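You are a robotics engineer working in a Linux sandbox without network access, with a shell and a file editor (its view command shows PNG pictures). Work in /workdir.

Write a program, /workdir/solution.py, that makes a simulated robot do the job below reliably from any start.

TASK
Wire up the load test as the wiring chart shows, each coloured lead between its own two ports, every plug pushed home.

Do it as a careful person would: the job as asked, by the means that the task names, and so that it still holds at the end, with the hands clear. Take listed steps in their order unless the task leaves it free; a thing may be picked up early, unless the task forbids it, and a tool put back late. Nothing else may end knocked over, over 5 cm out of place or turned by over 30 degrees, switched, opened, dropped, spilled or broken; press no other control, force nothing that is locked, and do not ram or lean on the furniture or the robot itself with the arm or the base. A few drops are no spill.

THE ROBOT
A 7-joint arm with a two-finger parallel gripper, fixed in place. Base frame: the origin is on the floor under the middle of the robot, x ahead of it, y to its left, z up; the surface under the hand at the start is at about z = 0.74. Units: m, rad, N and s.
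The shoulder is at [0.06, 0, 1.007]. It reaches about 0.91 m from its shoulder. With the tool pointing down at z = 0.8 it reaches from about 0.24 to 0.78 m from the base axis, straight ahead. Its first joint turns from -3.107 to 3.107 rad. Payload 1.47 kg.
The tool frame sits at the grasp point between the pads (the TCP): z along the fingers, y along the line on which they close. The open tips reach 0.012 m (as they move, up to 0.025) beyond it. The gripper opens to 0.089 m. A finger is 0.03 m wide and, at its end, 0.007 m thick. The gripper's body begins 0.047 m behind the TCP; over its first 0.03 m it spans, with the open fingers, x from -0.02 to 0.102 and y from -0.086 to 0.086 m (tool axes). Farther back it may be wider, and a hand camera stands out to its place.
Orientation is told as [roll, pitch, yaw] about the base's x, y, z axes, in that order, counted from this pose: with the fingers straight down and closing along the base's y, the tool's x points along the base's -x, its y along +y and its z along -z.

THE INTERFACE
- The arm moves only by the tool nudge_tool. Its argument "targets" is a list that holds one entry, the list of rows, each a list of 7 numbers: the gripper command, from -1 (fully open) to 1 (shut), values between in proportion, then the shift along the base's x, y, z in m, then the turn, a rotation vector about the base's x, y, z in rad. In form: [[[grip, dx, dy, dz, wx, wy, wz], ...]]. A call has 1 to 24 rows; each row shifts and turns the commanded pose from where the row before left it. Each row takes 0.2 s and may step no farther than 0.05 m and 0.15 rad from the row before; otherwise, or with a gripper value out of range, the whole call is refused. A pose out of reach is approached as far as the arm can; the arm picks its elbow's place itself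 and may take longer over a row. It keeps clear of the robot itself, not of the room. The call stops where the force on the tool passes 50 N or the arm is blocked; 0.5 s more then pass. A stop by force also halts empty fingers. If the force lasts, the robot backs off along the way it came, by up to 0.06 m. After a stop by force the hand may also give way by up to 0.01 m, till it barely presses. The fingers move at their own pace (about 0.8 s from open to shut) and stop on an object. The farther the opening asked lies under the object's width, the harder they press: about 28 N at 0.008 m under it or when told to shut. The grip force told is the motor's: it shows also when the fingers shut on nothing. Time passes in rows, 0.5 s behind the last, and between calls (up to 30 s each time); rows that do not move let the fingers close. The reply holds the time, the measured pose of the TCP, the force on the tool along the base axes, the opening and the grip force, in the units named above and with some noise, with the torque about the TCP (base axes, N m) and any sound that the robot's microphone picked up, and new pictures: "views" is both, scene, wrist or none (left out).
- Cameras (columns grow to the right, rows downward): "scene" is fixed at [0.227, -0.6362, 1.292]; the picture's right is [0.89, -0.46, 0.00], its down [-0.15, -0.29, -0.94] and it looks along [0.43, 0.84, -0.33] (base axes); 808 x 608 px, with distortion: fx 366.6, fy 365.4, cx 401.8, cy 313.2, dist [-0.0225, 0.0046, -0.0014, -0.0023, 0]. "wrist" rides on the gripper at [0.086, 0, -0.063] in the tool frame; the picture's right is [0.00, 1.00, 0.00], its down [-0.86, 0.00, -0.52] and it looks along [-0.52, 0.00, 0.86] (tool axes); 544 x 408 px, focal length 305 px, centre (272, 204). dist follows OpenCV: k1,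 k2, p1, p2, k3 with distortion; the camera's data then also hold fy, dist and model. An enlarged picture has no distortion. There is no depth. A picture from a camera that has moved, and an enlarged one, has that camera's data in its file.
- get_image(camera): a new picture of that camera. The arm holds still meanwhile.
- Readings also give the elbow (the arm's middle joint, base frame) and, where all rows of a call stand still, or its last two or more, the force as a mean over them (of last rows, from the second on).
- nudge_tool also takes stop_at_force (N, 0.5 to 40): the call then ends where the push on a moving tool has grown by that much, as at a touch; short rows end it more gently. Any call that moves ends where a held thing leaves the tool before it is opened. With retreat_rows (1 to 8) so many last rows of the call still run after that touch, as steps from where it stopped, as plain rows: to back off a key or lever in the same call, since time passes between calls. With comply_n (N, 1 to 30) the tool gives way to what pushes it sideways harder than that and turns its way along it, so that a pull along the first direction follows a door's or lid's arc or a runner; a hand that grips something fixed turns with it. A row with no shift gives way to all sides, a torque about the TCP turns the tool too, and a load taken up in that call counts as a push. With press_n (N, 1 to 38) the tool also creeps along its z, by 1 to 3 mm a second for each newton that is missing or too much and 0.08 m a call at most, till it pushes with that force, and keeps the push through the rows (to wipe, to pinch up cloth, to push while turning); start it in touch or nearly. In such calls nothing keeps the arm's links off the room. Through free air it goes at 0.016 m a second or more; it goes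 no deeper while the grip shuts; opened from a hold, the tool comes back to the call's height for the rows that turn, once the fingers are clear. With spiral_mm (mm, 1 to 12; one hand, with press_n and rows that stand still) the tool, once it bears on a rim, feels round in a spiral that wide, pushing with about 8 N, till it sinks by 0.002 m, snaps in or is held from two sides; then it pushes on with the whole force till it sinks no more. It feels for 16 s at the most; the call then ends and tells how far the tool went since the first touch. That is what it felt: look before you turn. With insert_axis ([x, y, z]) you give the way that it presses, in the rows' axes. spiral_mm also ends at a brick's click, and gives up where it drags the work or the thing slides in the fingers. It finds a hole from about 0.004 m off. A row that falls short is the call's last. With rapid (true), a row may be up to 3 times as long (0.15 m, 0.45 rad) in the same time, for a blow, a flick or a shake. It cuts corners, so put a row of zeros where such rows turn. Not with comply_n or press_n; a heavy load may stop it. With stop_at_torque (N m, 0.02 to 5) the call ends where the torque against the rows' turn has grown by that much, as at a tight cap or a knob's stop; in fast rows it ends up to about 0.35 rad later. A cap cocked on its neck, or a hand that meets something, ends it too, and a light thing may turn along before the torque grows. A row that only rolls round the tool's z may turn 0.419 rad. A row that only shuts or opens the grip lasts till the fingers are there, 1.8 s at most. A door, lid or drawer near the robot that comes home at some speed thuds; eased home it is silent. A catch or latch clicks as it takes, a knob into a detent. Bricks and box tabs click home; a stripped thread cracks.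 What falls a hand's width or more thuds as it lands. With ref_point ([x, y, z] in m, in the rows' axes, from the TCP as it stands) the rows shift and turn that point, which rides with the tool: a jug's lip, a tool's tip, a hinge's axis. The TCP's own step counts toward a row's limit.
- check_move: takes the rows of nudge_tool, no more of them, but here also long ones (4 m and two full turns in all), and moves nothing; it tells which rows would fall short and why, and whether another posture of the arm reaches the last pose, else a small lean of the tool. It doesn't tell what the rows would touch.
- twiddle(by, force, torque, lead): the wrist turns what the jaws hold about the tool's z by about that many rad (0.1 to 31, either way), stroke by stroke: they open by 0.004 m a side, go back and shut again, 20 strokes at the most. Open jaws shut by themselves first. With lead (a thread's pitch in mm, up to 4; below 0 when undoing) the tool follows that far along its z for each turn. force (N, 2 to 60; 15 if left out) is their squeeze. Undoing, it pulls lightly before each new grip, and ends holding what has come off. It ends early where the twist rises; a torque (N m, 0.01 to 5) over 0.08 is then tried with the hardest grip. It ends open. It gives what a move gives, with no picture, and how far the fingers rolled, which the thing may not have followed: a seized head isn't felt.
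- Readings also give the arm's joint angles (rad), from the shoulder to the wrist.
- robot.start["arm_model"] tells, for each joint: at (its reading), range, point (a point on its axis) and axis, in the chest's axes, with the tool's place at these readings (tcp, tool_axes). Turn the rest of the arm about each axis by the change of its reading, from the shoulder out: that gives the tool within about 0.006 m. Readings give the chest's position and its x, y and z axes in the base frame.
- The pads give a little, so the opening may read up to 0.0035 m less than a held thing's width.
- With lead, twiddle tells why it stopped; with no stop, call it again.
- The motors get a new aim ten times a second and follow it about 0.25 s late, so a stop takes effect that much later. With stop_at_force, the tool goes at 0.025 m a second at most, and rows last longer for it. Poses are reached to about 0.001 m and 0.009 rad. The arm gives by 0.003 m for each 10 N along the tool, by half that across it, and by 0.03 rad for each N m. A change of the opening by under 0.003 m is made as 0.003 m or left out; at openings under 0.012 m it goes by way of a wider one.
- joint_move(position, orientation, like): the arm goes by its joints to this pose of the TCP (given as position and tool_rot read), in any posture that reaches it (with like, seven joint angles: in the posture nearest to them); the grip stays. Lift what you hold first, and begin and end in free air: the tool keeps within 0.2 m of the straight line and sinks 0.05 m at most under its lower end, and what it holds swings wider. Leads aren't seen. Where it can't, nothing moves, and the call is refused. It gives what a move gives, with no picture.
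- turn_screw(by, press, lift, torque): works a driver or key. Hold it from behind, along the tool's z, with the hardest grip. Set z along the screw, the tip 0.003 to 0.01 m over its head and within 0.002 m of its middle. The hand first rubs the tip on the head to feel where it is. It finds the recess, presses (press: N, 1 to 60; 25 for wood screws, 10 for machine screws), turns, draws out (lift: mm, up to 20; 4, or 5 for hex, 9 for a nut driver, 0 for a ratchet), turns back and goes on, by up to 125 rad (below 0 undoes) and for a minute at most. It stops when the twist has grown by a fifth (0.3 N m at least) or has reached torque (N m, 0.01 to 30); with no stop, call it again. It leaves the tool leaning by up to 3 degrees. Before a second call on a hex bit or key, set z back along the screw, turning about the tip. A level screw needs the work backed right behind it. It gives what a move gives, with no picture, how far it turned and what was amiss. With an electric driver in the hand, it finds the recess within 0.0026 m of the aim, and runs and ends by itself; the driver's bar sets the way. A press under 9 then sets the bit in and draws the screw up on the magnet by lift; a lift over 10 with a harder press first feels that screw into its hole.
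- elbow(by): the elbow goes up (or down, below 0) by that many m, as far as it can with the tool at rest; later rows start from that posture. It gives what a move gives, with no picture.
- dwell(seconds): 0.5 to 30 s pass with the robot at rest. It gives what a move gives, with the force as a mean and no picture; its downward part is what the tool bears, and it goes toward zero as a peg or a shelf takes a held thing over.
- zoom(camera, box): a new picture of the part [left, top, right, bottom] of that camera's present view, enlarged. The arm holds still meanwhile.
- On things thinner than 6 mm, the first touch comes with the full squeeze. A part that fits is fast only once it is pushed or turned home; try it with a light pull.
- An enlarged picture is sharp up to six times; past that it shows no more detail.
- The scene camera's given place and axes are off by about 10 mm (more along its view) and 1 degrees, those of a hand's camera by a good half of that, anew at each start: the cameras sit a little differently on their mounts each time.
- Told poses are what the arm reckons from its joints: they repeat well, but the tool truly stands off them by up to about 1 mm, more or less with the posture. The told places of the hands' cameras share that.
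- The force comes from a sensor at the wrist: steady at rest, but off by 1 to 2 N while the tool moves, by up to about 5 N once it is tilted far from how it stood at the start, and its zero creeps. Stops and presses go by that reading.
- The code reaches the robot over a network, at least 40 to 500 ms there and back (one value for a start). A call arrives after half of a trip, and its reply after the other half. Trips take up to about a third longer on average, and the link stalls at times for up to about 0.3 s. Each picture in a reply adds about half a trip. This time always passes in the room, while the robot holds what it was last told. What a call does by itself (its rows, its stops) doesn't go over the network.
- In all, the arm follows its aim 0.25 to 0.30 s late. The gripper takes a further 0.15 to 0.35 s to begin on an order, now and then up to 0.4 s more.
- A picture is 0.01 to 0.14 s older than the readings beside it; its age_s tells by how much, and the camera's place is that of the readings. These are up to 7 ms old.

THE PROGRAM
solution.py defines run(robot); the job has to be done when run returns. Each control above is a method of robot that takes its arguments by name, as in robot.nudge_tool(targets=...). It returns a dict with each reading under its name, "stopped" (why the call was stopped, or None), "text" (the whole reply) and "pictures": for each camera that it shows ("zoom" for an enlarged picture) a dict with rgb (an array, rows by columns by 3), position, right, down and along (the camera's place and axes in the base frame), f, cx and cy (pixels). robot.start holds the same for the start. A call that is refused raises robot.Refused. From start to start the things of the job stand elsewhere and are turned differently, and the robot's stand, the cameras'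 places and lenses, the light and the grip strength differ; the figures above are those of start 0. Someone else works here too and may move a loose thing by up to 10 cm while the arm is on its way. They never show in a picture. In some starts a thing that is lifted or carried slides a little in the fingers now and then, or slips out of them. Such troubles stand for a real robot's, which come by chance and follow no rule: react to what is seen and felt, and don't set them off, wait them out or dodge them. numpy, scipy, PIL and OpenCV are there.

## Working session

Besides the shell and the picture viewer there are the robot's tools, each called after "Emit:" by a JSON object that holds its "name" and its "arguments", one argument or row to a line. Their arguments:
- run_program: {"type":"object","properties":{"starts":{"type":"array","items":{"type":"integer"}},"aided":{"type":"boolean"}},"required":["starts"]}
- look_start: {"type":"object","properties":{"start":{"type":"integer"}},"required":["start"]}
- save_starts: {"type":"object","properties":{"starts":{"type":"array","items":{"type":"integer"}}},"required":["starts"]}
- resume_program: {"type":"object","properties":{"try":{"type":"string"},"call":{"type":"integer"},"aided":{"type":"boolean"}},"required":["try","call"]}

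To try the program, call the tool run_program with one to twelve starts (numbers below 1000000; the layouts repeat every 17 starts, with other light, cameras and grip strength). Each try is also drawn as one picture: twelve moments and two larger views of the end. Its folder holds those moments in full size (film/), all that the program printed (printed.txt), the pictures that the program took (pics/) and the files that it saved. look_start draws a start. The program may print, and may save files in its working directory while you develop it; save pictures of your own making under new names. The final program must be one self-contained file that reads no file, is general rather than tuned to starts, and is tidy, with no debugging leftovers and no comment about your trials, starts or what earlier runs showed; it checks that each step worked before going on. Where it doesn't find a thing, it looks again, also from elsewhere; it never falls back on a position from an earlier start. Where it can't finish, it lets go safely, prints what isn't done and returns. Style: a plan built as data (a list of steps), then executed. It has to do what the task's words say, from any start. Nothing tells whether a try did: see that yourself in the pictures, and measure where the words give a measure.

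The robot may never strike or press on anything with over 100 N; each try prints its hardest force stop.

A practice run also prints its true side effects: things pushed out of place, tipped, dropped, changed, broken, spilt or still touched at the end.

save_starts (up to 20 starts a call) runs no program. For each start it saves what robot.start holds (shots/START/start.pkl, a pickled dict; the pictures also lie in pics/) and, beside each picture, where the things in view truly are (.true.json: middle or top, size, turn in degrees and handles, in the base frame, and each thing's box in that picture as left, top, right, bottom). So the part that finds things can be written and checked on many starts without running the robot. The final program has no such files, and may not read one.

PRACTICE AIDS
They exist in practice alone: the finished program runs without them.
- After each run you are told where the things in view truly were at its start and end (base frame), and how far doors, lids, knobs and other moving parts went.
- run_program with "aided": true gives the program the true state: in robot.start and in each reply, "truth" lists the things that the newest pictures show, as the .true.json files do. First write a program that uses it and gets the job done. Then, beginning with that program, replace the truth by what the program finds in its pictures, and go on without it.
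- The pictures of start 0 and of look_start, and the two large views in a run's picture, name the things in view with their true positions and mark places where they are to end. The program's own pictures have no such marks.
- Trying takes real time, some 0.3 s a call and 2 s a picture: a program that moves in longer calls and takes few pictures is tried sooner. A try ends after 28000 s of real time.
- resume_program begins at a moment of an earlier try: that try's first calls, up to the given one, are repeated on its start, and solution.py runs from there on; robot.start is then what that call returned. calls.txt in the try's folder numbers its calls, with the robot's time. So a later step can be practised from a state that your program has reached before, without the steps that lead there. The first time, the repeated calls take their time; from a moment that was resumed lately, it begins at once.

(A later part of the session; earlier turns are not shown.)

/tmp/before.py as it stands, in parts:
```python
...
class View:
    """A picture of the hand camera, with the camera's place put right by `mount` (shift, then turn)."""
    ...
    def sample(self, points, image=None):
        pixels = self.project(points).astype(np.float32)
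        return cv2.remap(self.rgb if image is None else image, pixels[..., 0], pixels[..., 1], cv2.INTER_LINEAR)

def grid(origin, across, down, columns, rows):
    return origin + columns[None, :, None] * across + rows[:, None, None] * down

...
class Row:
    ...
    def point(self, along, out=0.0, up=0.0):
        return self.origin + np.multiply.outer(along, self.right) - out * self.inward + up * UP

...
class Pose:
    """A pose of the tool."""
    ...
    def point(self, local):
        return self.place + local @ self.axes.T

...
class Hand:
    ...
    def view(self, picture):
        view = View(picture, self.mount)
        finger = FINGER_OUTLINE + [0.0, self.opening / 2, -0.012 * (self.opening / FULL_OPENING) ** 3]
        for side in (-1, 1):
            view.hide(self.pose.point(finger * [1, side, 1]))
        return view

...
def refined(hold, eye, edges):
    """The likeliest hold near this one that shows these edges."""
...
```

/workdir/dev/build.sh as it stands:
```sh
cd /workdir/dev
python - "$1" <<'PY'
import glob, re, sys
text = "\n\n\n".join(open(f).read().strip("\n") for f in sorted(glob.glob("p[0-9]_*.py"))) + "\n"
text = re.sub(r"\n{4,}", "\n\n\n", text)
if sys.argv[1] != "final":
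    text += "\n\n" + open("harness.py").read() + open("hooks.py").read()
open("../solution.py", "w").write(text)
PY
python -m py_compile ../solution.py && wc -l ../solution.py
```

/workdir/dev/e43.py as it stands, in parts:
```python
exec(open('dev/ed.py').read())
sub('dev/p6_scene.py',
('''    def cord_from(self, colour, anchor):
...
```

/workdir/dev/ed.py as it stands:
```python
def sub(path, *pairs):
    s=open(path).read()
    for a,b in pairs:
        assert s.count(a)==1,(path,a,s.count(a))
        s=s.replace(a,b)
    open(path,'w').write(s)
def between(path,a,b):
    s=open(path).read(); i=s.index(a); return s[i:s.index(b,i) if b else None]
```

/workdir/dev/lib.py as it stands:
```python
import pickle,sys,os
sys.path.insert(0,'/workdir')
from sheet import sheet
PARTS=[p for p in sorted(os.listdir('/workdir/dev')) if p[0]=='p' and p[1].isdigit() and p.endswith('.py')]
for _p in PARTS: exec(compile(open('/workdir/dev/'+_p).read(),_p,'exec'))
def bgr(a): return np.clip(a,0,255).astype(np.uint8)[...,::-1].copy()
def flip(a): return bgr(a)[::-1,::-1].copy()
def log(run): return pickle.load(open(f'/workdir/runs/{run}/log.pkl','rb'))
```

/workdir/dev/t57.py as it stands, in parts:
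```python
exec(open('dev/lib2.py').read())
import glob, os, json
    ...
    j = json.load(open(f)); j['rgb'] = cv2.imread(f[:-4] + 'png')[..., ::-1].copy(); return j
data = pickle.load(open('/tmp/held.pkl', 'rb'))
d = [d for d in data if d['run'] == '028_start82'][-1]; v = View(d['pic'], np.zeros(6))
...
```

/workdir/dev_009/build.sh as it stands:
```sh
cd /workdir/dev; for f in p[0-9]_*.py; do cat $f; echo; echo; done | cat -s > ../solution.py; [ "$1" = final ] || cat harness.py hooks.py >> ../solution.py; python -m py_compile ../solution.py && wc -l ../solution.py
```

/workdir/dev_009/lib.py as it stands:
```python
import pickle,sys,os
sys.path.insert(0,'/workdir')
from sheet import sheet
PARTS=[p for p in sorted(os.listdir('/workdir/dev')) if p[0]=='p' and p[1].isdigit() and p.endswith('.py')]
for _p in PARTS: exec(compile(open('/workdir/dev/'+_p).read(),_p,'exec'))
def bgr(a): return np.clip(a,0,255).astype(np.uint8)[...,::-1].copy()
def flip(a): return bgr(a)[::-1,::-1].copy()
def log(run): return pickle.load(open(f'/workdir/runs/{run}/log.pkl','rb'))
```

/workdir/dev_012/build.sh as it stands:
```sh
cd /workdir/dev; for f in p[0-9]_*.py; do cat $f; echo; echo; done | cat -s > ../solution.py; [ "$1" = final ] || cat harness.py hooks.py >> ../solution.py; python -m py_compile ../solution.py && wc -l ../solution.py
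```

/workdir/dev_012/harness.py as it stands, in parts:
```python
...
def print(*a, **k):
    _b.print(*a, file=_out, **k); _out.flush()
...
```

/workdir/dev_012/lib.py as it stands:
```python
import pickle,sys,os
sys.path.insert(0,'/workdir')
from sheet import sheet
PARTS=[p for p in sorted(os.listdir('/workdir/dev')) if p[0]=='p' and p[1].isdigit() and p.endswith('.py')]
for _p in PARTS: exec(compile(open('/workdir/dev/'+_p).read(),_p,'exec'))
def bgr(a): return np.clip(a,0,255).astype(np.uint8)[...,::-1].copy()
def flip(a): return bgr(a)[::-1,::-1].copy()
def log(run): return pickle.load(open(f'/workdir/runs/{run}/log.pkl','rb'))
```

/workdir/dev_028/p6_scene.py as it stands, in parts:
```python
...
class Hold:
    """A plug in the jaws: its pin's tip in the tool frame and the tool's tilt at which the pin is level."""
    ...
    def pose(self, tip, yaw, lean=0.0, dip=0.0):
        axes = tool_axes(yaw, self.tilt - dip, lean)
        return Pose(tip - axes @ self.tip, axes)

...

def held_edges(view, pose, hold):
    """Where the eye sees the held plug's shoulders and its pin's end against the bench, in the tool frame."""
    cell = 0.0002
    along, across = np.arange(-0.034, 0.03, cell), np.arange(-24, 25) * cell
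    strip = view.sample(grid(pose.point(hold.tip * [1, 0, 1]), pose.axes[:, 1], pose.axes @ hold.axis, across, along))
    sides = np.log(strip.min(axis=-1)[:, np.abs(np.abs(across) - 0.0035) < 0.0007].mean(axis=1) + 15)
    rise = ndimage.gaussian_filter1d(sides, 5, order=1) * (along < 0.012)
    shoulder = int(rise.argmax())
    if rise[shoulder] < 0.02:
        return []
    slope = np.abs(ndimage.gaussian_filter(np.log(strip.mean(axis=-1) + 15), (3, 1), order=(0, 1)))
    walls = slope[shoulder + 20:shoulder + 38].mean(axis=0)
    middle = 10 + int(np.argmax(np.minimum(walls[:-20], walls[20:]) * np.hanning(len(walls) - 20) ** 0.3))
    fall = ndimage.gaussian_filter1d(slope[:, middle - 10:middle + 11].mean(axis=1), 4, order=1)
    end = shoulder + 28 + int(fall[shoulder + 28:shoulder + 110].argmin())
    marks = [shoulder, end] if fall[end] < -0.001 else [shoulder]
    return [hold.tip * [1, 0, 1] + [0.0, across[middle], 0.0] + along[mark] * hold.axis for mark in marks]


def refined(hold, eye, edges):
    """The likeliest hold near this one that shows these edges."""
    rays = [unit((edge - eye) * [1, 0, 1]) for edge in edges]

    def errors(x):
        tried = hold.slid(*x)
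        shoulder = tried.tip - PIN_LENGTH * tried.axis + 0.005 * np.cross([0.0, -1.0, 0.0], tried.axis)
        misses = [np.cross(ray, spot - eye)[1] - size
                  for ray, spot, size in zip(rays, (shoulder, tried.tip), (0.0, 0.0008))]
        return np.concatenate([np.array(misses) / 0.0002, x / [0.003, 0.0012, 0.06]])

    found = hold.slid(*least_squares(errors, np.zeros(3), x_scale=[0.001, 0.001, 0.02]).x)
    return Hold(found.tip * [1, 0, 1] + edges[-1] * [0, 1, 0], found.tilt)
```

View /workdir/v/a.png

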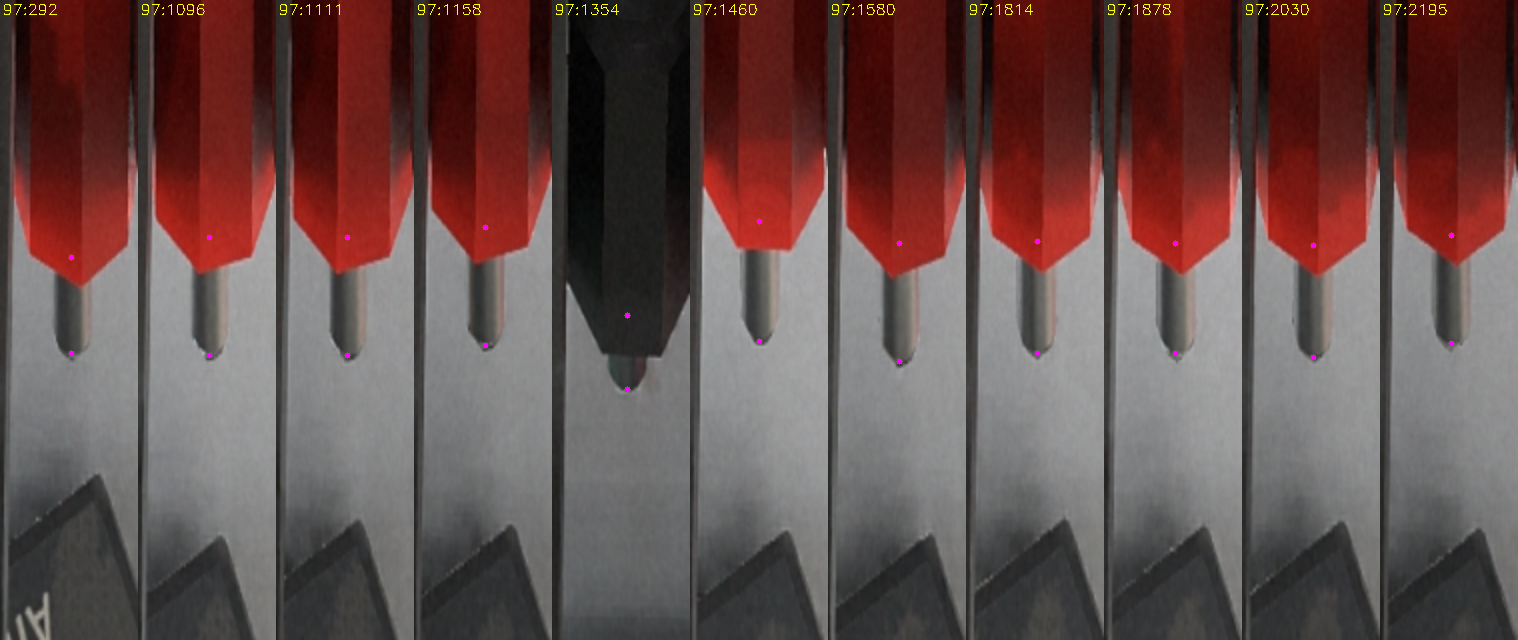

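```bash
cd /workdir && cp dev/p6_scene.py /tmp/p6_old.py && grep -n "def held_edges" dev/p*.py && python - <<'EOF'
exec(open('dev/ed.py').read())
sub('dev/p6_scene.py',
('np.arange(-0.034, 0.03, cell), np.arange(-24, 25) * cell', 'np.arange(-0.034, 0.03, cell), np.arange(-27, 28) * cell'),
('''    slope = np.abs(ndimage.gaussian_filter(np.log(strip.mean(axis=-1) + 15), (3, 1), order=(0, 1)))
    walls = slope[shoulder + 20:shoulder + 38].mean(axis=0)
    middle = 10 + int(np.argmax(np.minimum(walls[:-20], walls[20:]) * np.hanning(len(walls) - 20) ** 0.3))
''', '''    grey = np.log(strip.mean(axis=-1) + 15)
    slope = np.abs(ndimage.gaussian_filter(grey, (3, 1), order=(0, 1)))
    walls, ground = (image[shoulder + 20:shoulder + 38].mean(axis=0) for image in (slope, grey))
    walls = ndimage.maximum_filter1d(walls, 3)
    bare = np.exp(-((ground[:-26] - ground[26:]) / 0.15) ** 2)  # Unlike a finger, the pin has bench on both sides.
    middle = 13 + int(np.argmax(np.sqrt(walls[4:-22] * walls[22:-4]) * bare * np.hanning(len(bare)) ** 0.3))
'''))
EOF
cat > dev/t59.py <<'EOF'
exec(open('dev/lib2.py').read())
new = held_edges
src = open('/tmp/p6_old.py').read(); a = src.index('def held_edges'); exec(src[a:src.index('def refined')].replace('held_edges', 'old'))
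data = pickle.load(open('/tmp/held.pkl', 'rb'))
res = {}
for name, f in (('old', old), ('new', new)):
    Y = np.full((len(data), 5), np.nan); N = np.zeros(Y.shape, int); X = Y.copy()
    for i, d in enumerate(data):
        v = View(d['pic'], d['mount']); h = Hold(*d['hold'])
        for k, dy in enumerate((-0.001, -0.0005, 0, 0.0005, 0.001)):
            e = f(v, Pose(d['place'] - dy * d['axes'][:, 1], d['axes']), h); N[i, k] = len(e)
            if e: Y[i, k], X[i, k] = (e[-1][1] - dy) * 1000, (e[-1] - h.tip) @ h.axis * 1000
    med = {r: np.nanmedian(Y[[d['run'] == r for d in data], 2]) for r in {d['run'] for d in data}}
    dev = Y - np.array([med[d['run']] for d in data])[:, None]
    print(name, len(data), 'off>1.2:', (np.abs(dev) > 1.2).sum(0), 'no end:', (N < 2).sum(0), 'sd', np.round(np.nanstd(dev, 0), 2))
    res[name] = Y, X, N, dev
(Yo, Xo, No, _), (Y, X, N, dev) = res['old'], res['new']
print('new-old y', np.nanpercentile(Y[:, 2] - Yo[:, 2], [1, 5, 50, 95, 99]), 'x', np.nanpercentile(X[:, 2] - Xo[:, 2], [0, 1, 5, 50, 95, 99, 100]))
for i, d in enumerate(data):
    if (np.abs(dev[i]) > 1.0).any() or (N[i] < 2).any() or abs(X[i, 2] - Xo[i, 2]) > 1: print(d['run'], d['i'], np.round(dev[i], 1), N[i], np.round(X[i], 1), round(Xo[i, 2], 1))
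EOF
python dev/t59.py
```

```text
dev/p6_scene.py:168:def held_edges(view, pose, hold):
old 758 off>1.2: [51 13 11 15 67] no end: [31  9  6  3 24] sd [0.76 0.42 0.38 0.4  0.9 ]
new 758 off>1.2: [33  4  1  2 22] no end: [25  6  4  3 22] sd [0.62 0.29 0.25 0.29 0.55]
new-old y [-0.6 -0.4  0.   0.2  0.4] x [-0.4    0.     0.     0.     0.2    0.286 11.6  ]
012_start19 93 [ 1.4 -0.3 -0.2 -0.5 -0.4] [1 2 2 2 2] [-26.2  -0.8  -0.8  -0.8  -0.8] -0.8
012_start19 222 [ 3.2 -0.1  0.  -0.1 -0.4] [2 2 2 2 2] [-7.8 -1.6 -1.6 -1.6 -1.8] -1.8
012_start19 398 [ 1.2 -0.1 -0.2 -0.1 -0.6] [1 2 2 2 2] [-26.6   0.4   0.4   0.4   0.4] 0.4
012_start21 50 [ 0.2  0.1  0.   0.1 -3. ] [2 2 2 2 2] [-0.   0.2  0.2  0.2 -0.4] -0.0
012_start21 139 [ 0.6  0.3  0.2  0.3 -4. ] [2 2 2 2 2] [ 1.2  1.   1.2  1.  -7.8] 1.0
012_start21 182 [ 0.6  0.5  0.2  0.1 -3.2] [2 2 2 2 2] [1.  1.  1.  1.2 0.2] 0.8
012_start21 317 [ 0.4  0.1  0.  -0.1  nan] [2 2 2 2 0] [1.4 1.2 1.4 1.4 nan] 1.2
012_start21 493 [ 0.4  0.1  0.   0.1 -3.4] [2 2 2 2 1] [  1.8   1.8   1.8   1.8 -28. ] 1.8
012_start23 188 [ 0.2  0.1  0.   0.1 -2.6] [2 2 2 2 2] [1.2 1.2 1.2 1.2 0.6] 1.2
012_start23 201 [ 0.6  0.5  0.6 -2.3  0.4] [2 2 2 2 1] [1.8 1.8 1.8 1.2 0.8] 1.8
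012_start23 296 [ 0.4  0.5  0.4  0.3 -0.6] [2 2 2 2 1] [-1.2 -1.4 -1.2 -1.2 -1.6] -1.4
012_start23 345 [ 0.4  0.3  0.2  0.3 -0.6] [2 2 2 2 1] [1.6 1.6 1.6 1.6 1.2] 2.0
012_start23 488 [0.4 0.5 0.2 0.3 nan] [2 2 2 2 0] [1.2 1.4 1.4 1.4 nan] 0.8
012_start24 270 [0.8 0.7 0.6 0.5 nan] [2 2 2 2 0] [1.  1.  1.  1.2 nan] 1.0
012_start27 49 [3.2 0.3 0.2 0.1 0.2] [2 2 2 2 2] [1.  1.8 1.8 1.8 1.8] 1.8
012_start27 272 [ 3.2 -0.3 -0.2 -0.3 -0.6] [2 2 2 2 2] [-1.6 -1.2 -1.2 -1.2 -1.2] -1.2
012_start27 652 [ 3.   0.1  0.  -0.1  0. ] [2 2 2 2 2] [-1.  -0.2 -0.  -0.2 -0. ] -0.0
012_start28 48 [ nan  nan -0.8 -0.9 -1. ] [0 0 2 2 2] [nan nan 2.4 2.4 2.4] 2.4
012_start28 154 [ 1.8 -0.1 -0.2 -0.1 -0.2] [2 2 2 2 2] [1.8 2.2 2.2 2.2 2.2] 2.2
012_start30 49 [ 0.6  0.3  0.4  0.3 -3. ] [2 2 2 2 1] [ -0.2  -0.2  -0.2  -0.2 -27.2] -0.2
012_start30 362 [ nan -1.3 -2.  -2.1 -2.2] [0 2 2 2 2] [ nan -0.4 -0.6 -0.6 -0.6] -0.6
012_start30 503 [ 0.6  0.7  0.6  0.5 -3. ] [2 2 2 2 2] [ 0.8  0.6  0.8  0.8 -8.2] 0.8
012_start31 51 [ 3.  -0.9 -1.  -0.9 -1. ] [2 2 2 2 2] [-8.6 -0.  -0.  -0.  -0. ] -0.0
012_start32 49 [ 1.5  0.  -0.1  0.  -0.1] [1 2 2 2 2] [-29.2  -1.   -1.   -1.   -1. ] -1.0
012_start32 94 [2.1 0.2 0.3 0.2 0.1] [1 2 2 2 2] [-27.    0.6   0.6   0.6   0.6] 0.6
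012_start32 140 [3.3 0.2 0.1 0.2 0.1] [1 2 2 2 2] [-28.2  -0.6  -0.8  -0.6  -0.8] -0.8
012_start32 186 [ 3.1  3.  -0.3 -0.4 -0.5] [1 1 2 2 2] [-28.  -27.8  -0.   -0.   -0. ] -0.0
012_start32 228 [3.7 0.2 0.3 0.2 0.3] [1 2 2 2 2] [-28.2  -0.    0.2  -0.    0.2] -0.0
012_start32 384 [ 3.9  0.   0.1  0.  -0.3] [2 2 2 2 2] [-10.4  -1.6  -1.4  -1.6  -1.4] -1.6
012_start32 428 [ nan  0.  -0.1  0.  -0.3] [0 2 2 2 2] [nan 0.6 0.6 0.6 0.6] 0.6
012_start32 492 [ 1.7 -0.2 -0.3 -0.4 -0.3] [1 2 2 2 2] [-27.4  -0.4  -0.4  -0.4  -0.4] -0.4
012_start32 639 [ 3.3  0.  -0.1  0.  -0.1] [1 2 2 2 2] [-26.8   1.6   1.6   1.6   1.6] 1.6
012_start32 708 [ 1.9  0.2  0.1  0.  -0.1] [1 2 2 2 2] [-27.8   2.2   2.2   2.2   2.2] 2.2
016_start34 816 [1.  1.1 1.  1.1 1. ] [2 2 2 2 2] [-11.8 -11.8 -11.8 -11.8 -11.2] -11.8
016_start36 67 [ 0.4  0.1  0.   0.1 -1.2] [2 2 2 2 1] [ -0.8  -0.8  -0.8  -0.8 -27.2] -0.8
016_start45 472 [1.  2.5 1.  0.9 1. ] [2 2 2 2 2] [-0.   0.8 -0.  -0.  -0. ] -0.6
016_start46 590 [0.4 0.3 0.4 0.3 nan] [2 2 2 2 0] [-0.8 -0.8 -0.8 -0.8  nan] -0.8
025_start53 124 [ nan  0.1  0.  -0.1 -0.2] [0 2 2 2 2] [nan 3.8 3.8 3.8 3.8] 3.8
025_start55 647 [ 0.2  0.3  0.2  0.1 -2.8] [2 2 2 2 2] [-1.  -1.  -1.  -1.  -1.2] -1.0
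025_start55 706 [ 0.4  0.3  0.2  0.3 -2.6] [2 2 2 2 2] [0.6 0.6 0.6 0.6 0.4] 0.6
025_start57 703 [1.4 1.3 1.2 0.9 1. ] [2 2 2 2 2] [3.8 3.8 3.8 4.  3.8] 3.8
025_start57 754 [-0.6 -0.7 -0.8 -0.7 -0.8] [1 1 1 1 1] [-2.8 -2.  -1.4 -0.4 -0.2] -1.4
025_start59 614 [ 2.6 -0.1 -0.2 -0.1 -0.2] [1 2 2 2 2] [-28.2  -0.6  -0.4  -0.6  -0.4] -0.4
025_start60 428 [ 3.2 -0.3 -0.4 -0.3 -0.4] [2 2 2 2 2] [-5.8  1.6  1.6  1.6  1.6] 1.6
025_start60 609 [0.2 0.5 0.4 0.3 1.8] [2 2 2 2 2] [-0.8 -0.6 -0.8 -0.8 -0.6] -0.8
025_start64 470 [0.2 0.1 0.  0.1 nan] [2 2 2 2 0] [-1. -1. -1. -1. nan] -1.0
025_start64 532 [ 0.4  0.1  0.2  0.1 -3.6] [2 2 2 2 2] [ -2.   -0.6  -2.2  -0.6 -10.8] -2.0
025_start64 653 [ 0.4  0.3  0.   0.1 -3.8] [2 2 2 2 2] [ -1.4  -1.4  -1.4  -1.4 -11. ] -1.4
025_start64 960 [-0.2 -0.1 -0.2  0.9 -0.2] [1 1 1 1 1] [-18.6 -18.6 -19.6 -20.4 -20.6] -19.6
028_start67 63 [3.8 0.3 0.2 0.1 0. ] [2 2 2 2 2] [-0.6  2.   2.   1.8  1.8] 1.8
028_start67 125 [ nan  0.1  0.   0.1 -0.4] [0 2 2 2 2] [nan 4.2 4.2 4.2 4.2] 4.2
028_start67 246 [ 3.6 -0.1  0.  -0.1  0. ] [2 2 2 2 2] [2.  3.6 3.6 3.6 3.6] 3.6
028_start67 375 [ 3.4 -0.1  0.  -0.3 -0.2] [2 2 2 2 2] [3.  3.2 3.2 3.2 3.2] 3.2
028_start67 502 [ 3.4 -0.1  0.  -0.1  0. ] [1 2 2 2 2] [-5.   3.8  3.8  3.8  3.8] 3.4
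028_start67 680 [ nan -0.3 -0.2 -0.3 -0.4] [0 2 2 2 2] [nan 2.2 2.2 2.2 2.2] 2.2
028_start67 741 [-0.2 -0.3 -0.4 -0.3 -0.4] [2 2 2 2 2] [3. 3. 3. 3. 3.] -8.6
028_start67 787 [3.2 0.5 0.4 0.5 0.4] [2 2 2 2 2] [-4.4 -4.  -4.  -4.  -4. ] -4.0
028_start67 851 [-0.  -0.5 -0.6 -0.7 -0.6] [2 2 2 2 2] [2.2 2.  2.  2.  2. ] -8.8
028_start77 255 [ 0.2  0.1  0.   0.1 -3.2] [2 2 2 2 2] [-1.2 -1.2 -1.2 -1.2 -1.8] -1.2
028_start77 316 [ 0.2 -0.1  0.  -0.1 -3.4] [2 2 2 2 2] [-0.   0.2  0.2  0.2 -1.6] 0.2
028_start77 437 [ 0.2 -0.1 -0.2 -0.1 -1.4] [2 2 2 2 1] [  0.8   0.8   0.8   0.8 -25.8] 0.8
028_start77 499 [ 0.4 -0.1  0.  -0.1 -2.6] [2 2 2 2 1] [ -1.6  -1.6  -1.6  -1.6 -28. ] -1.6
028_start77 562 [ 0.4  0.5  0.4  0.3 -3.4] [2 2 2 2 1] [ -0.6  -0.6  -0.6  -0.6 -21.8] -0.6
028_start77 1113 [ 0.   0.1 -0.2 -0.3 -0.2] [1 1 1 1 1] [-8.2 -8.2 -8.4 -9.  -9.4] -8.4
028_start79 67 [ 0.1 -0.2 -0.3  0.  -2.5] [2 2 2 2 2] [1.6 1.6 1.6 1.6 3. ] 1.6
028_start79 128 [ 0.3  0.   0.1  0.  -1.1] [2 2 2 2 1] [ -0.   -0.   -0.   -0.  -26.8] -0.0
028_start79 344 [ 0.3  0.  -0.1 -0.2  nan] [2 2 2 2 0] [0.8 0.8 0.8 1.  nan] 0.8
028_start79 406 [0.3 0.2 0.1 0.  nan] [2 2 2 2 0] [0.4 0.2 0.2 0.2 nan] 0.2
028_start79 533 [ 0.7  0.2  0.7  0.2 -1.1] [2 2 2 2 1] [  3.4   3.2   3.4   3.2 -25.6] 3.0
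028_start79 654 [ 0.3  0.2  0.1  0.  -3.5] [2 2 2 2 1] [  0.4   0.4   0.4   0.4 -26.2] 0.4
028_start82 257 [ 3.6 -0.7 -0.8 -0.9 -0.8] [2 2 2 2 2] [-8.2  1.2  1.4  1.2  1.4] 1.4
029_start90 152 [ 1.2 -0.1  0.  -0.1 -0.2] [1 2 2 2 2] [-27.4  -0.8  -0.8  -0.8  -0.8] -0.8
029_start90 234 [3.8 0.1 0.2 0.1 0. ] [2 2 2 2 2] [-10.6  -1.2  -1.2  -1.2  -1.2] -1.2
029_start90 369 [ 4.   0.1  0.  -0.1  0. ] [2 2 2 2 2] [-9.6  1.   1.   1.   1. ] 1.0
029_start90 701 [ 3.6  0.1  0.2 -0.3 -0.2] [2 2 2 2 2] [-21.8  -1.4  -1.4  -1.4  -1.4] -1.4
029_start90 763 [ 1.6  0.3 -0.2 -0.3 -0.2] [1 2 2 2 2] [-27.8  -1.6  -1.6  -1.6  -1.6] -1.6
029_start93 625 [ 1.6 -0.1 -0.2 -0.1 -0.2] [1 2 2 2 2] [-23.4   4.    4.    4.    4. ] 4.0
029_start97 792 [ 0.2  0.3  0.  -0.1 -3.4] [2 2 2 2 2] [ 3.   3.   3.   3.2 -6.2] 3.0
029_start97 1007 [ 1.6 -0.1 -0.2  0.9  0.8] [1 1 1 2 2] [0.4 0.4 0.6 4.  4. ] 0.6
```

```bash
cd /workdir && python - <<'EOF'
s = open('dev/p6_scene.py').read()
a, b = s.index('def held_edges'), s.index('def refined')
s = s[:a] + '''def held_edges(view, pose, hold):
    """Where the eye sees the held plug's shoulders and its pin's end against the bench, in the tool frame."""
    cell = 0.0002
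    along, across = np.arange(-0.034, 0.03, cell), np.arange(-34, 35) * cell
    strip = view.sample(grid(pose.point(hold.tip * [1, 0, 1]), pose.axes[:, 1], pose.axes @ hold.axis, across, along))
    low, grey = strip.min(axis=-1), np.log(strip.mean(axis=-1) + 15)
    slope = np.abs(ndimage.gaussian_filter(grey, (3, 1), order=(0, 1)))
    options = []
    for middle in np.flatnonzero(np.abs(across) < 0.0027):
        sides = np.log(low[:, np.abs(np.abs(across - across[middle]) - 0.0035) < 0.0006].mean(axis=1) + 15)
        rise = ndimage.gaussian_filter1d(sides, 5, order=1) * (along < 0.012)
        shoulder = int(rise.argmax())
        walls, ground = (image[shoulder + 20:shoulder + 38].mean(axis=0) for image in (slope, grey))
        pin = np.sqrt(walls[middle - 10:middle - 7].max() * walls[middle + 8:middle + 11].max())
        # Unlike a finger's edge, the pin has the same bare bench on both sides.
        bare = np.exp(-((ground[middle - 13] - ground[middle + 13]) / 0.15) ** 2)
        if rise[shoulder] > 0.02:
            options.append((rise[shoulder] * pin * bare, middle, shoulder))
    if not options:
        return []
    _, middle, shoulder = max(options)
    fall = ndimage.gaussian_filter1d(slope[:, middle - 10:middle + 11].mean(axis=1), 4, order=1)
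    end = shoulder + 28 + int(fall[shoulder + 28:shoulder + 110].argmin())
    marks = [shoulder, end] if fall[end] < -0.001 else [shoulder]
    return [hold.tip * [1, 0, 1] + [0.0, across[middle], 0.0] + along[mark] * hold.axis for mark in marks]


''' + s[b:]
open('dev/p6_scene.py', 'w').write(s)
t = open('dev/t59.py').read()
t = t.replace("X = Y.copy()", "X = Y.copy(); S = Y.copy()").replace("(e[-1] - h.tip) @ h.axis * 1000\n", "(e[-1] - h.tip) @ h.axis * 1000; S[i, k] = (e[0] - h.tip) @ h.axis * 1000\n").replace("res[name] = Y, X, N, dev", "res[name] = Y, X, N, dev; res[name + 's'] = S")
t += "print('shoulder new-old', np.nanpercentile(res['news'][:, 2] - res['olds'][:, 2], [0, 1, 5, 50, 95, 99, 100]))\n"
open('dev/t59.py', 'w').write(t)
EOF
python dev/t59.py
```

```text
old 758 off>1.2: [51 13 11 15 67] no end: [31  9  6  3 24] sd [0.76 0.42 0.38 0.4  0.9 ]
new 758 off>1.2: [3 4 2 3 2] no end: [2 2 3 3 3] sd [0.27 0.28 0.27 0.28 0.27]
new-old y [-0.6 -0.2  0.   0.4  0.6] x [-0.4  0.   0.   0.   0.2  0.4 11.6]
012_start30 362 [-1.4 -2.1 -2.  -2.1 -2. ] [2 2 2 2 2] [-0.6 -0.6 -0.6 -0.6 -0.6] -0.6
016_start45 472 [1.2 1.1 1.2 1.1 1.2] [2 2 2 2 2] [-0. -0. -0. -0. -0.] -0.6
025_start57 703 [1.2 1.3 1.2 1.3 1.2] [2 2 2 2 2] [3.8 3.8 3.8 3.8 3.8] 3.8
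025_start57 754 [-0.8 -0.7 -0.8 -0.7 -0.8] [1 1 1 1 1] [-0.4 -0.4 -0.4 -0.4 -0.4] -1.4
025_start64 592 [-1.  -0.9 -1.  -0.9 -1. ] [2 2 2 2 2] [-1.6 -1.6 -1.6 -1.6 -1.6] -1.6
025_start64 960 [2.  2.1 1.  1.1 0.8] [2 2 1 1 1] [ 20.8  20.8 -20.  -20.  -19.6] -19.6
028_start67 741 [-0.2 -0.3 -0.2 -0.3 -0.2] [2 2 2 2 2] [3. 3. 3. 3. 3.] -8.6
028_start67 851 [-0.4 -0.5 -0.4 -0.5 -0.4] [2 2 2 2 2] [2. 2. 2. 2. 2.] -8.8
028_start73 246 [1.  1.1 1.  1.1 1. ] [2 2 2 2 2] [1.8 2.  1.8 2.  1.8] 1.8
028_start77 1113 [-0.2 -0.1 -0.2 -0.1 -0.2] [1 1 1 1 1] [-8.2 -8.2 -8.2 -8.2 -8.2] -8.4
029_start97 1007 [1.4 1.3 1.4 1.3 1. ] [2 2 2 2 2] [4.8 5.  4.8 5.  5.6] 0.6
shoulder new-old [-1.8 -0.8 -0.2  0.   0.6  1.6  2.4]
```

```bash
cd /workdir && cat > dev/t60.py <<'EOF'
exec(open('dev/lib2.py').read())
new = held_edges
src = open('/tmp/p6_old.py').read(); a = src.index('def held_edges'); exec(src[a:src.index('def refined')].replace('held_edges', 'old'))
data = [d for d in pickle.load(open('/tmp/held.pkl', 'rb')) if d['exact']]
R = []
t = time.time()
for d in data:
    v, h, p = View(d['pic'], d['mount']), Hold(*d['hold']), Pose(d['place'], d['axes']); eye = (v.place - p.place) @ p.axes
    es = [f(v, p, h) for f in (old, new)]
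    if min(map(len, es)) < 2: continue
    hs = [refined(h, eye, e) for e in es]
    R.append([[(x.tip - h.tip) @ h.axis * 1e3, (x.tip - h.tip) @ np.cross([0, -1, 0], h.axis) * 1e3, np.degrees(x.tilt - h.tilt), (e[1] - e[0]) @ h.axis * 1e3] for x, e in zip(hs, es)])
R = np.array(R); print(time.time() - t, len(R))
print('old', np.round(R[:, 0].mean(0), 2), np.round(R[:, 0].std(0), 2)); print('new', np.round(R[:, 1].mean(0), 2), np.round(R[:, 1].std(0), 2))
print(np.round(np.percentile(R[:, 1] - R[:, 0], [0, 1, 50, 99, 100], axis=0), 2))
EOF
python dev/t60.py
python - <<'EOF'
import glob, os, json, cv2, numpy as np
num = lambda f: int(os.path.basename(f).split("_")[0])
for r in ('83','93','89','90'):
    z = [num(f) for f in sorted(glob.glob(f"/workdir/runs/029_start{r}/pics/*_zoom.json"), key=num) if json.load(open(f))['f'] < 800]
    print(r, z[:13], np.diff(z[:13]))
EOF
```

```text
6.486780405044556 581
old [-0.64 -0.57  0.49 10.31] [1.   0.81 1.16 1.11]
new [-0.57 -0.59  0.56 10.26] [0.98 0.8  1.11 1.07]
[[-1.68 -1.02 -2.02 -2.4 ]
 [-0.99 -0.76 -1.29 -1.44]
 [ 0.    0.    0.    0.  ]
 [ 1.5   0.51  1.77  1.2 ]
 [ 2.25  0.85  2.53  1.8 ]]
83 [115, 185, 252, 317, 381, 443, 508, 572, 635, 700, 900, 1244, 1247] [ 70  67  65  64  62  65  64  63  65 200 344   3]
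93 [119, 189, 255, 323, 390, 455, 519, 586, 652, 713, 855, 958, 961] [ 70  66  68  67  65  64  67  66  61 142 103   3]
89 [112, 183, 250, 316, 382, 445, 512, 574, 711, 773, 836, 939, 944] [ 71  67  66  66  63  67  62 137  62  63 103   5]
90 [111, 179, 262, 330, 395, 459, 533, 601, 663, 726, 791, 856, 859] [68 83 68 65 64 74 68 62 63 65 65  3]
```

```bash
cd /workdir && python - <<'EOF'
import glob, os, json, cv2, numpy as np
num = lambda f: int(os.path.basename(f).split("_")[0])
tiles=[]
for f in sorted(glob.glob("runs/029_start83/pics/*_wrist.json"), key=num):
    j=json.load(open(f))
    if 700<num(f)<1244:
        p=np.array(j['position'])
        # keep the survey station over the middle of the row, and the close views
        if p[2]<0.99 or np.hypot(p[0]-0.29,p[1]-0.36)<0.075:
            t=cv2.resize(cv2.imread(f[:-4]+'png')[::-1,::-1],(400,300)); cv2.putText(t,str(num(f)),(3,14),0,.5,(0,255,255),1); tiles.append(t)
print(len(tiles))
while len(tiles)%4: tiles.append(tiles[0]*0)
cv2.imwrite('v/a.png',np.vstack([np.hstack(tiles[i:i+4]) for i in range(0,len(tiles),4)]))
EOF
```

```text
24
```

View /workdir/v/a.png

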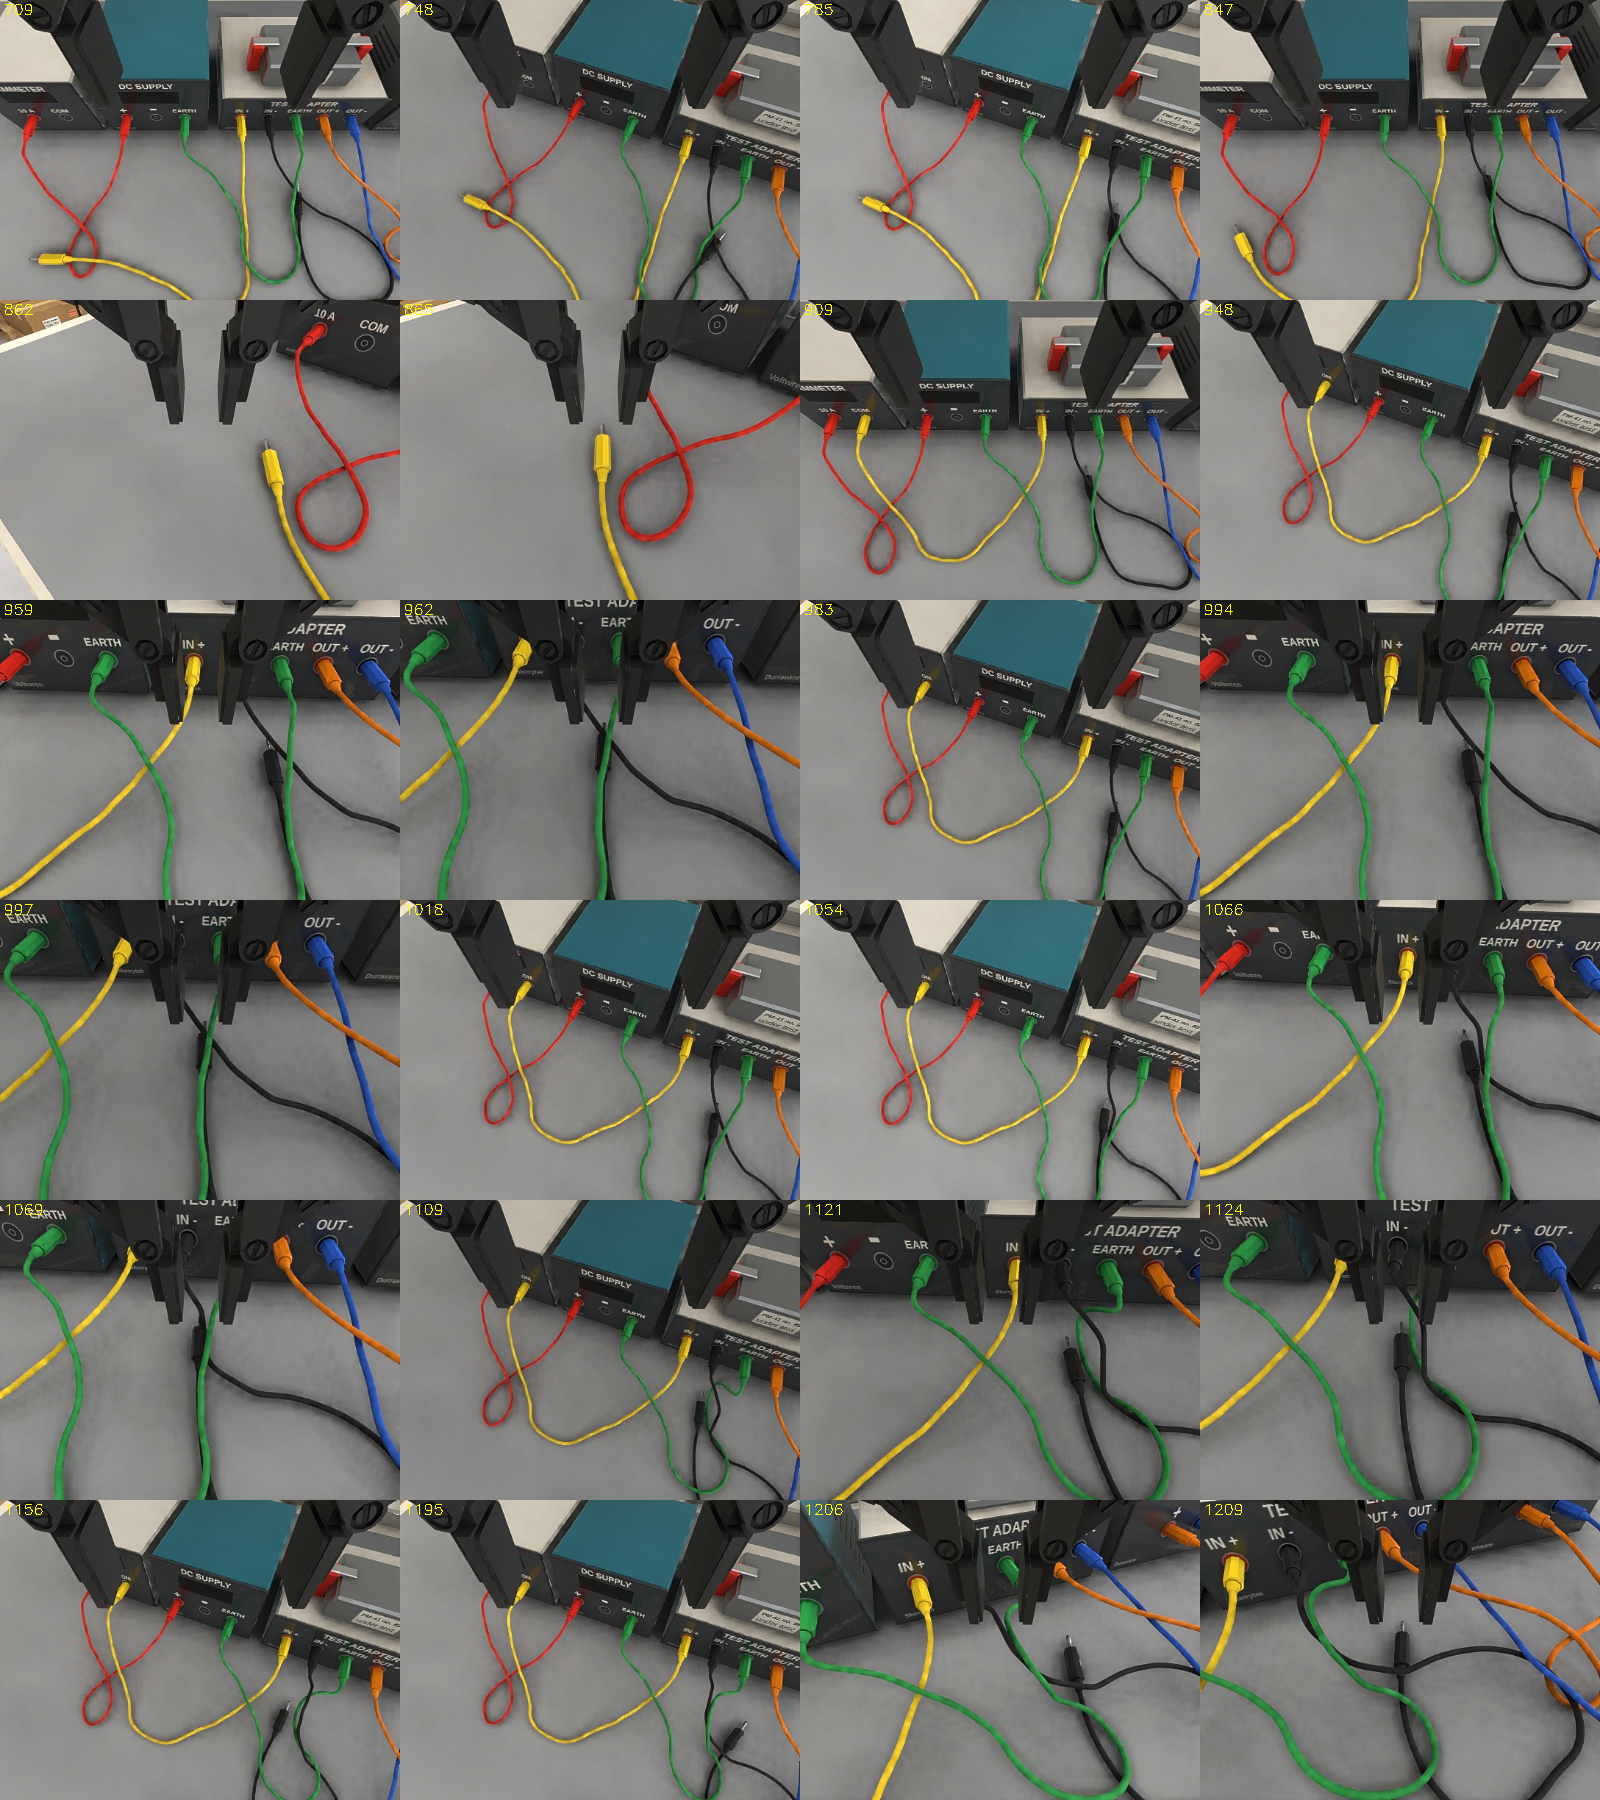

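```bash
cd /workdir && mkdir -p dev_030 && cp dev/p[0-9]_*.py dev_030/ && bash dev/build.sh
```

```text
1525 ../solution.py
```

Emit:
{"name": "run_program", "arguments": {
  "starts": [97,67,23,27,32],
  "aided": false
}}

```text
start 97: the program ran to its end; ended at 1544 s after 964 calls; force stops 0; side effects: none; picture: runs/030_start97/film.png
truly, at the start (base frame, m): red lead middle [0.058, 0.398, 0.741]; red plug middle [0.15, 0.508, 0.747], turned -55.0 degrees; red plug middle [0.19, 0.449, 0.746], turned -50.0 degrees; yellow lead middle [-0.02, 0.548, 0.742]; yellow plug middle [0.022, 0.684, 0.746], turned -31.0 degrees; yellow plug middle [0.08, 0.649, 0.746], turned -31.0 degrees; black lead middle [0.289, 0.356, 0.742]; black plug middle [0.352, 0.484, 0.746], turned -40.0 degrees; black plug middle [0.404, 0.44, 0.746], turned -40.0 degrees; green lead middle [0.138, 0.464, 0.742]; green plug middle [0.224, 0.578, 0.746], turned -52.0 degrees; green plug middle [0.267, 0.525, 0.746], turned -52.0 degrees; orange lead middle [0.501, 0.12, 0.742]; orange plug middle [0.524, 0.26, 0.746], turned -23.0 degrees; orange plug middle [0.587, 0.233, 0.746], turned -23.0 degrees; blue lead middle [0.303, 0.243, 0.742]
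truly, at the end (base frame, m): red lead middle [0.085, 0.641, 0.757]; red plug middle [0.129, 0.78, 0.786], turned -45.0 degrees; red plug middle [0.231, 0.677, 0.786], turned -45.0 degrees; yellow lead middle [0.205, 0.61, 0.765]; yellow plug middle [0.164, 0.744, 0.786], turned -45.0 degrees; black lead middle [0.255, 0.487, 0.764]; black plug middle [0.263, 0.645, 0.786], turned -45.0 degrees; green lead middle [0.254, 0.469, 0.761]; green plug middle [0.294, 0.613, 0.786], turned -45.0 degrees; green plug middle [0.415, 0.493, 0.786], turned -45.0 degrees; orange lead middle [0.44, 0.307, 0.766]; orange plug middle [0.563, 0.344, 0.786], turned -45.0 degrees; orange plug middle [0.445, 0.464, 0.786], turned -45.0 degrees; blue lead middle [0.438, 0.287, 0.761]; blue plug middle [0.474, 0.433, 0.786], turned -45.0 degrees; blue plug middle [0.599, 0.31, 0.786], turned -45.0 degrees

start 67: the program ran to its end; ended at 1557 s after 854 calls; force stops 0; side effects: none; picture: runs/030_start67/film.png
truly, at the start (base frame, m): red lead middle [0.343, 0.3, 0.742]; red plug middle [0.484, 0.313, 0.746], turned -99.0 degrees; red plug middle [0.474, 0.246, 0.746], turned -99.0 degrees; yellow lead middle [0.324, 0.427, 0.742]; yellow plug middle [0.464, 0.451, 0.746], turned -94.0 degrees; yellow plug middle [0.46, 0.383, 0.746], turned -94.0 degrees; black lead middle [0.395, 0.032, 0.742]; black plug middle [0.537, 0.032, 0.746], turned -104.0 degrees; black plug middle [0.521, -0.034, 0.746], turned -104.0 degrees; green lead middle [0.348, 0.124, 0.742]; green plug middle [0.489, 0.146, 0.746], turned -95.0 degrees; green plug middle [0.483, 0.078, 0.746], turned -95.0 degrees; orange lead middle [0.325, -0.234, 0.742]; orange plug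 middle [0.453, -0.171, 0.746], turned -78.0 degrees; orange plug middle [0.468, -0.238, 0.746], turned -78.0 degrees; blue lead middle [0.399, -0.152, 0.743]
truly, at the end (base frame, m): red lead middle [0.463, 0.319, 0.759]; red plug middle [0.592, 0.41, 0.786], turned -90.0 degrees; red plug middle [0.592, 0.265, 0.786], turned -90.0 degrees; yellow lead middle [0.474, 0.221, 0.765]; yellow plug middle [0.592, 0.36, 0.786], turned -90.0 degrees; yellow plug middle [0.592, 0.089, 0.786], turned -90.0 degrees; black lead middle [0.461, 0.137, 0.761]; black plug middle [0.592, 0.22, 0.786], turned -90.0 degrees; black plug middle [0.591, 0.047, 0.786], turned -90.0 degrees; green lead middle [0.462, 0.095, 0.76]; green plug middle [0.592, 0.175, 0.786], turned -90.0 degrees; green plug middle [0.592, 0.005, 0.786], turned -90.0 degrees; orange lead middle [0.463, -0.137, 0.761]; orange plug middle [0.592, -0.037, 0.786], turned -91.0 degrees; orange plug middle [0.592, -0.205, 0.786], turned -90.0 degrees; blue lead middle [0.463, -0.159, 0.762]

start 23: the program ran to its end; ended at 1369 s after 863 calls; force stops 0; side effects: none; picture: runs/030_start23/film.png
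truly, at the start (base frame, m): red lead middle [0.393, 0.358, 0.742]; red plug middle [0.52, 0.421, 0.746], turned -77.0 degrees; red plug middle [0.535, 0.355, 0.746], turned -78.0 degrees; yellow lead middle [0.346, 0.588, 0.742]; yellow plug middle [0.483, 0.551, 0.746], turned -119.0 degrees; yellow plug middle [0.451, 0.491, 0.746], turned -119.0 degrees; black lead middle [0.405, 0.05, 0.744]; black plug middle [0.542, 0.085, 0.746], turned -93.0 degrees; black plug middle [0.539, 0.017, 0.746], turned -93.0 degrees; green lead middle [0.377, 0.15, 0.742]; green plug middle [0.501, 0.22, 0.746], turned -74.0 degrees; green plug middle [0.519, 0.155, 0.746], turned -74.0 degrees; orange lead middle [0.42, -0.266, 0.742]; orange plug middle [0.551, -0.21, 0.746], turned -80.0 degrees; orange plug middle [0.562, -0.277, 0.746], turned -80.0 degrees; blue lead middle [0.302, -0.008, 0.742]
truly, at the end (base frame, m): red lead middle [0.463, 0.418, 0.759]; red plug middle [0.593, 0.51, 0.786], turned -90.0 degrees; red plug middle [0.592, 0.365, 0.786], turned -90.0 degrees; yellow lead middle [0.474, 0.323, 0.763]; yellow plug middle [0.593, 0.46, 0.786], turned -90.0 degrees; black lead middle [0.512, 0.178, 0.774]; black plug middle [0.592, 0.147, 0.786], turned -90.0 degrees; black plug middle [0.592, 0.32, 0.786], turned -89.0 degrees; green lead middle [0.462, 0.199, 0.758]; green plug middle [0.593, 0.275, 0.786], turned -90.0 degrees; green plug middle [0.592, 0.105, 0.786], turned -90.0 degrees; orange lead middle [0.519, 0.044, 0.779]; orange plug middle [0.592, 0.063, 0.786], turned 90.0 degrees; orange plug middle [0.592, -0.105, 0.786], turned -91.0 degrees; blue lead middle [0.52, 0.009, 0.776]; blue plug middle [0.592, 0.021, 0.786], turned -90.0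 degrees

start 27: the program ran to its end; ended at 2095 s after 1163 calls; force stops 0; side effects: none; picture: runs/030_start27/film.png
truly, at the start (base frame, m): red lead middle [0.362, 0.158, 0.742]; red plug middle [0.464, 0.257, 0.746], turned -60.0 degrees; red plug middle [0.498, 0.198, 0.746], turned -60.0 degrees; yellow lead middle [0.394, 0.313, 0.742]; yellow plug middle [0.509, 0.355, 0.746], turned -61.0 degrees; yellow plug middle [0.542, 0.295, 0.746], turned -61.0 degrees; black lead middle [0.383, -0.044, 0.745]; black plug middle [0.519, 0.001, 0.746], turned -80.0 degrees; black plug middle [0.524, -0.07, 0.746], turned -88.0 degrees; green lead middle [0.389, 0.016, 0.742]; green plug middle [0.494, 0.112, 0.746], turned -61.0 degrees; green plug middle [0.527, 0.052, 0.746], turned -63.0 degrees; orange lead middle [0.342, -0.317, 0.742]; orange plug middle [0.467, -0.247, 0.746], turned -75.0 degrees; orange plug middle [0.485, -0.313, 0.746], turned -75.0 degrees; blue lead middle [0.347, -0.111, 0.743]
truly, at the end (base frame, m): red lead middle [0.459, 0.336, 0.761]; red plug middle [0.592, 0.41, 0.786], turned -90.0 degrees; red plug middle [0.593, 0.265, 0.786], turned -90.0 degrees; yellow lead middle [0.476, 0.24, 0.767]; yellow plug middle [0.591, 0.36, 0.786], turned -90.0 degrees; yellow plug middle [0.592, 0.089, 0.786], turned -90.0 degrees; black lead middle [0.496, 0.073, 0.767]; black plug middle [0.592, 0.22, 0.786], turned -89.0 degrees; black plug middle [0.592, 0.047, 0.786], turned -90.0 degrees; green lead middle [0.474, 0.073, 0.754]; green plug middle [0.592, 0.175, 0.786], turned -90.0 degrees; green plug middle [0.592, 0.005, 0.786], turned -90.0 degrees; orange lead middle [0.477, -0.115, 0.767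]; orange plug middle [0.592, -0.037, 0.786], turned 91.0 degrees; blue lead middle [0.501, -0.113, 0.771]; blue plug middle [0.591, -0.255, 0.786], turned -90.0 degrees

start 32: the program ran to its end; ended at 1876 s after 1181 calls; force stops 0; side effects: none; picture: runs/030_start32/film.png
truly, at the start (base frame, m): red lead middle [0.185, 0.326, 0.742]; red plug middle [0.229, 0.461, 0.746], turned -32.0 degrees; red plug middle [0.287, 0.425, 0.746], turned -32.0 degrees; yellow lead middle [0.12, 0.394, 0.742]; yellow plug middle [0.124, 0.537, 0.746], turned -15.0 degrees; yellow plug middle [0.19, 0.518, 0.746], turned -15.0 degrees; black lead middle [0.385, 0.181, 0.742]; black plug middle [0.445, 0.309, 0.746], turned -39.0 degrees; black plug middle [0.498, 0.267, 0.746], turned -39.0 degrees; green lead middle [0.292, 0.369, 0.742]; green plug middle [0.345, 0.507, 0.746], turned -63.0 degrees; green plug middle [0.377, 0.447, 0.746], turned -63.0 degrees; orange lead middle [0.581, -0.032, 0.742]; orange plug middle [0.633, 0.1, 0.746], turned -35.0 degrees; orange plug middle [0.688, 0.061, 0.746], turned -35.0 degrees; blue lead middle [0.455, 0.117, 0.742]
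truly, at the end (base frame, m): red lead middle [0.21, 0.531, 0.761]; red plug middle [0.336, 0.57, 0.786], turned -45.0 degrees; red plug middle [0.235, 0.674, 0.786], turned -45.0 degrees; yellow lead middle [0.287, 0.456, 0.759]; yellow plug middle [0.27, 0.638, 0.786], turned -45.0 degrees; yellow plug middle [0.462, 0.447, 0.786], turned -45.0 degrees; black lead middle [0.347, 0.47, 0.781]; black plug middle [0.369, 0.539, 0.786], turned 136.0 degrees; black plug middle [0.491, 0.417, 0.786], turned -46.0 degrees; green lead middle [0.384, 0.387, 0.783]; green plug middle [0.401, 0.507, 0.786], turned -45.0 degrees; green plug middle [0.52, 0.386, 0.786], turned -45.0 degrees; orange lead middle [0.533, 0.213, 0.77]; orange plug middle [0.551, 0.357, 0.786], turned 136.0 degrees; orange plug middle [0.669, 0.238, 0.786], turned -45.0 degrees; blue lead middle [0.538, 0.191, 0.764]
```

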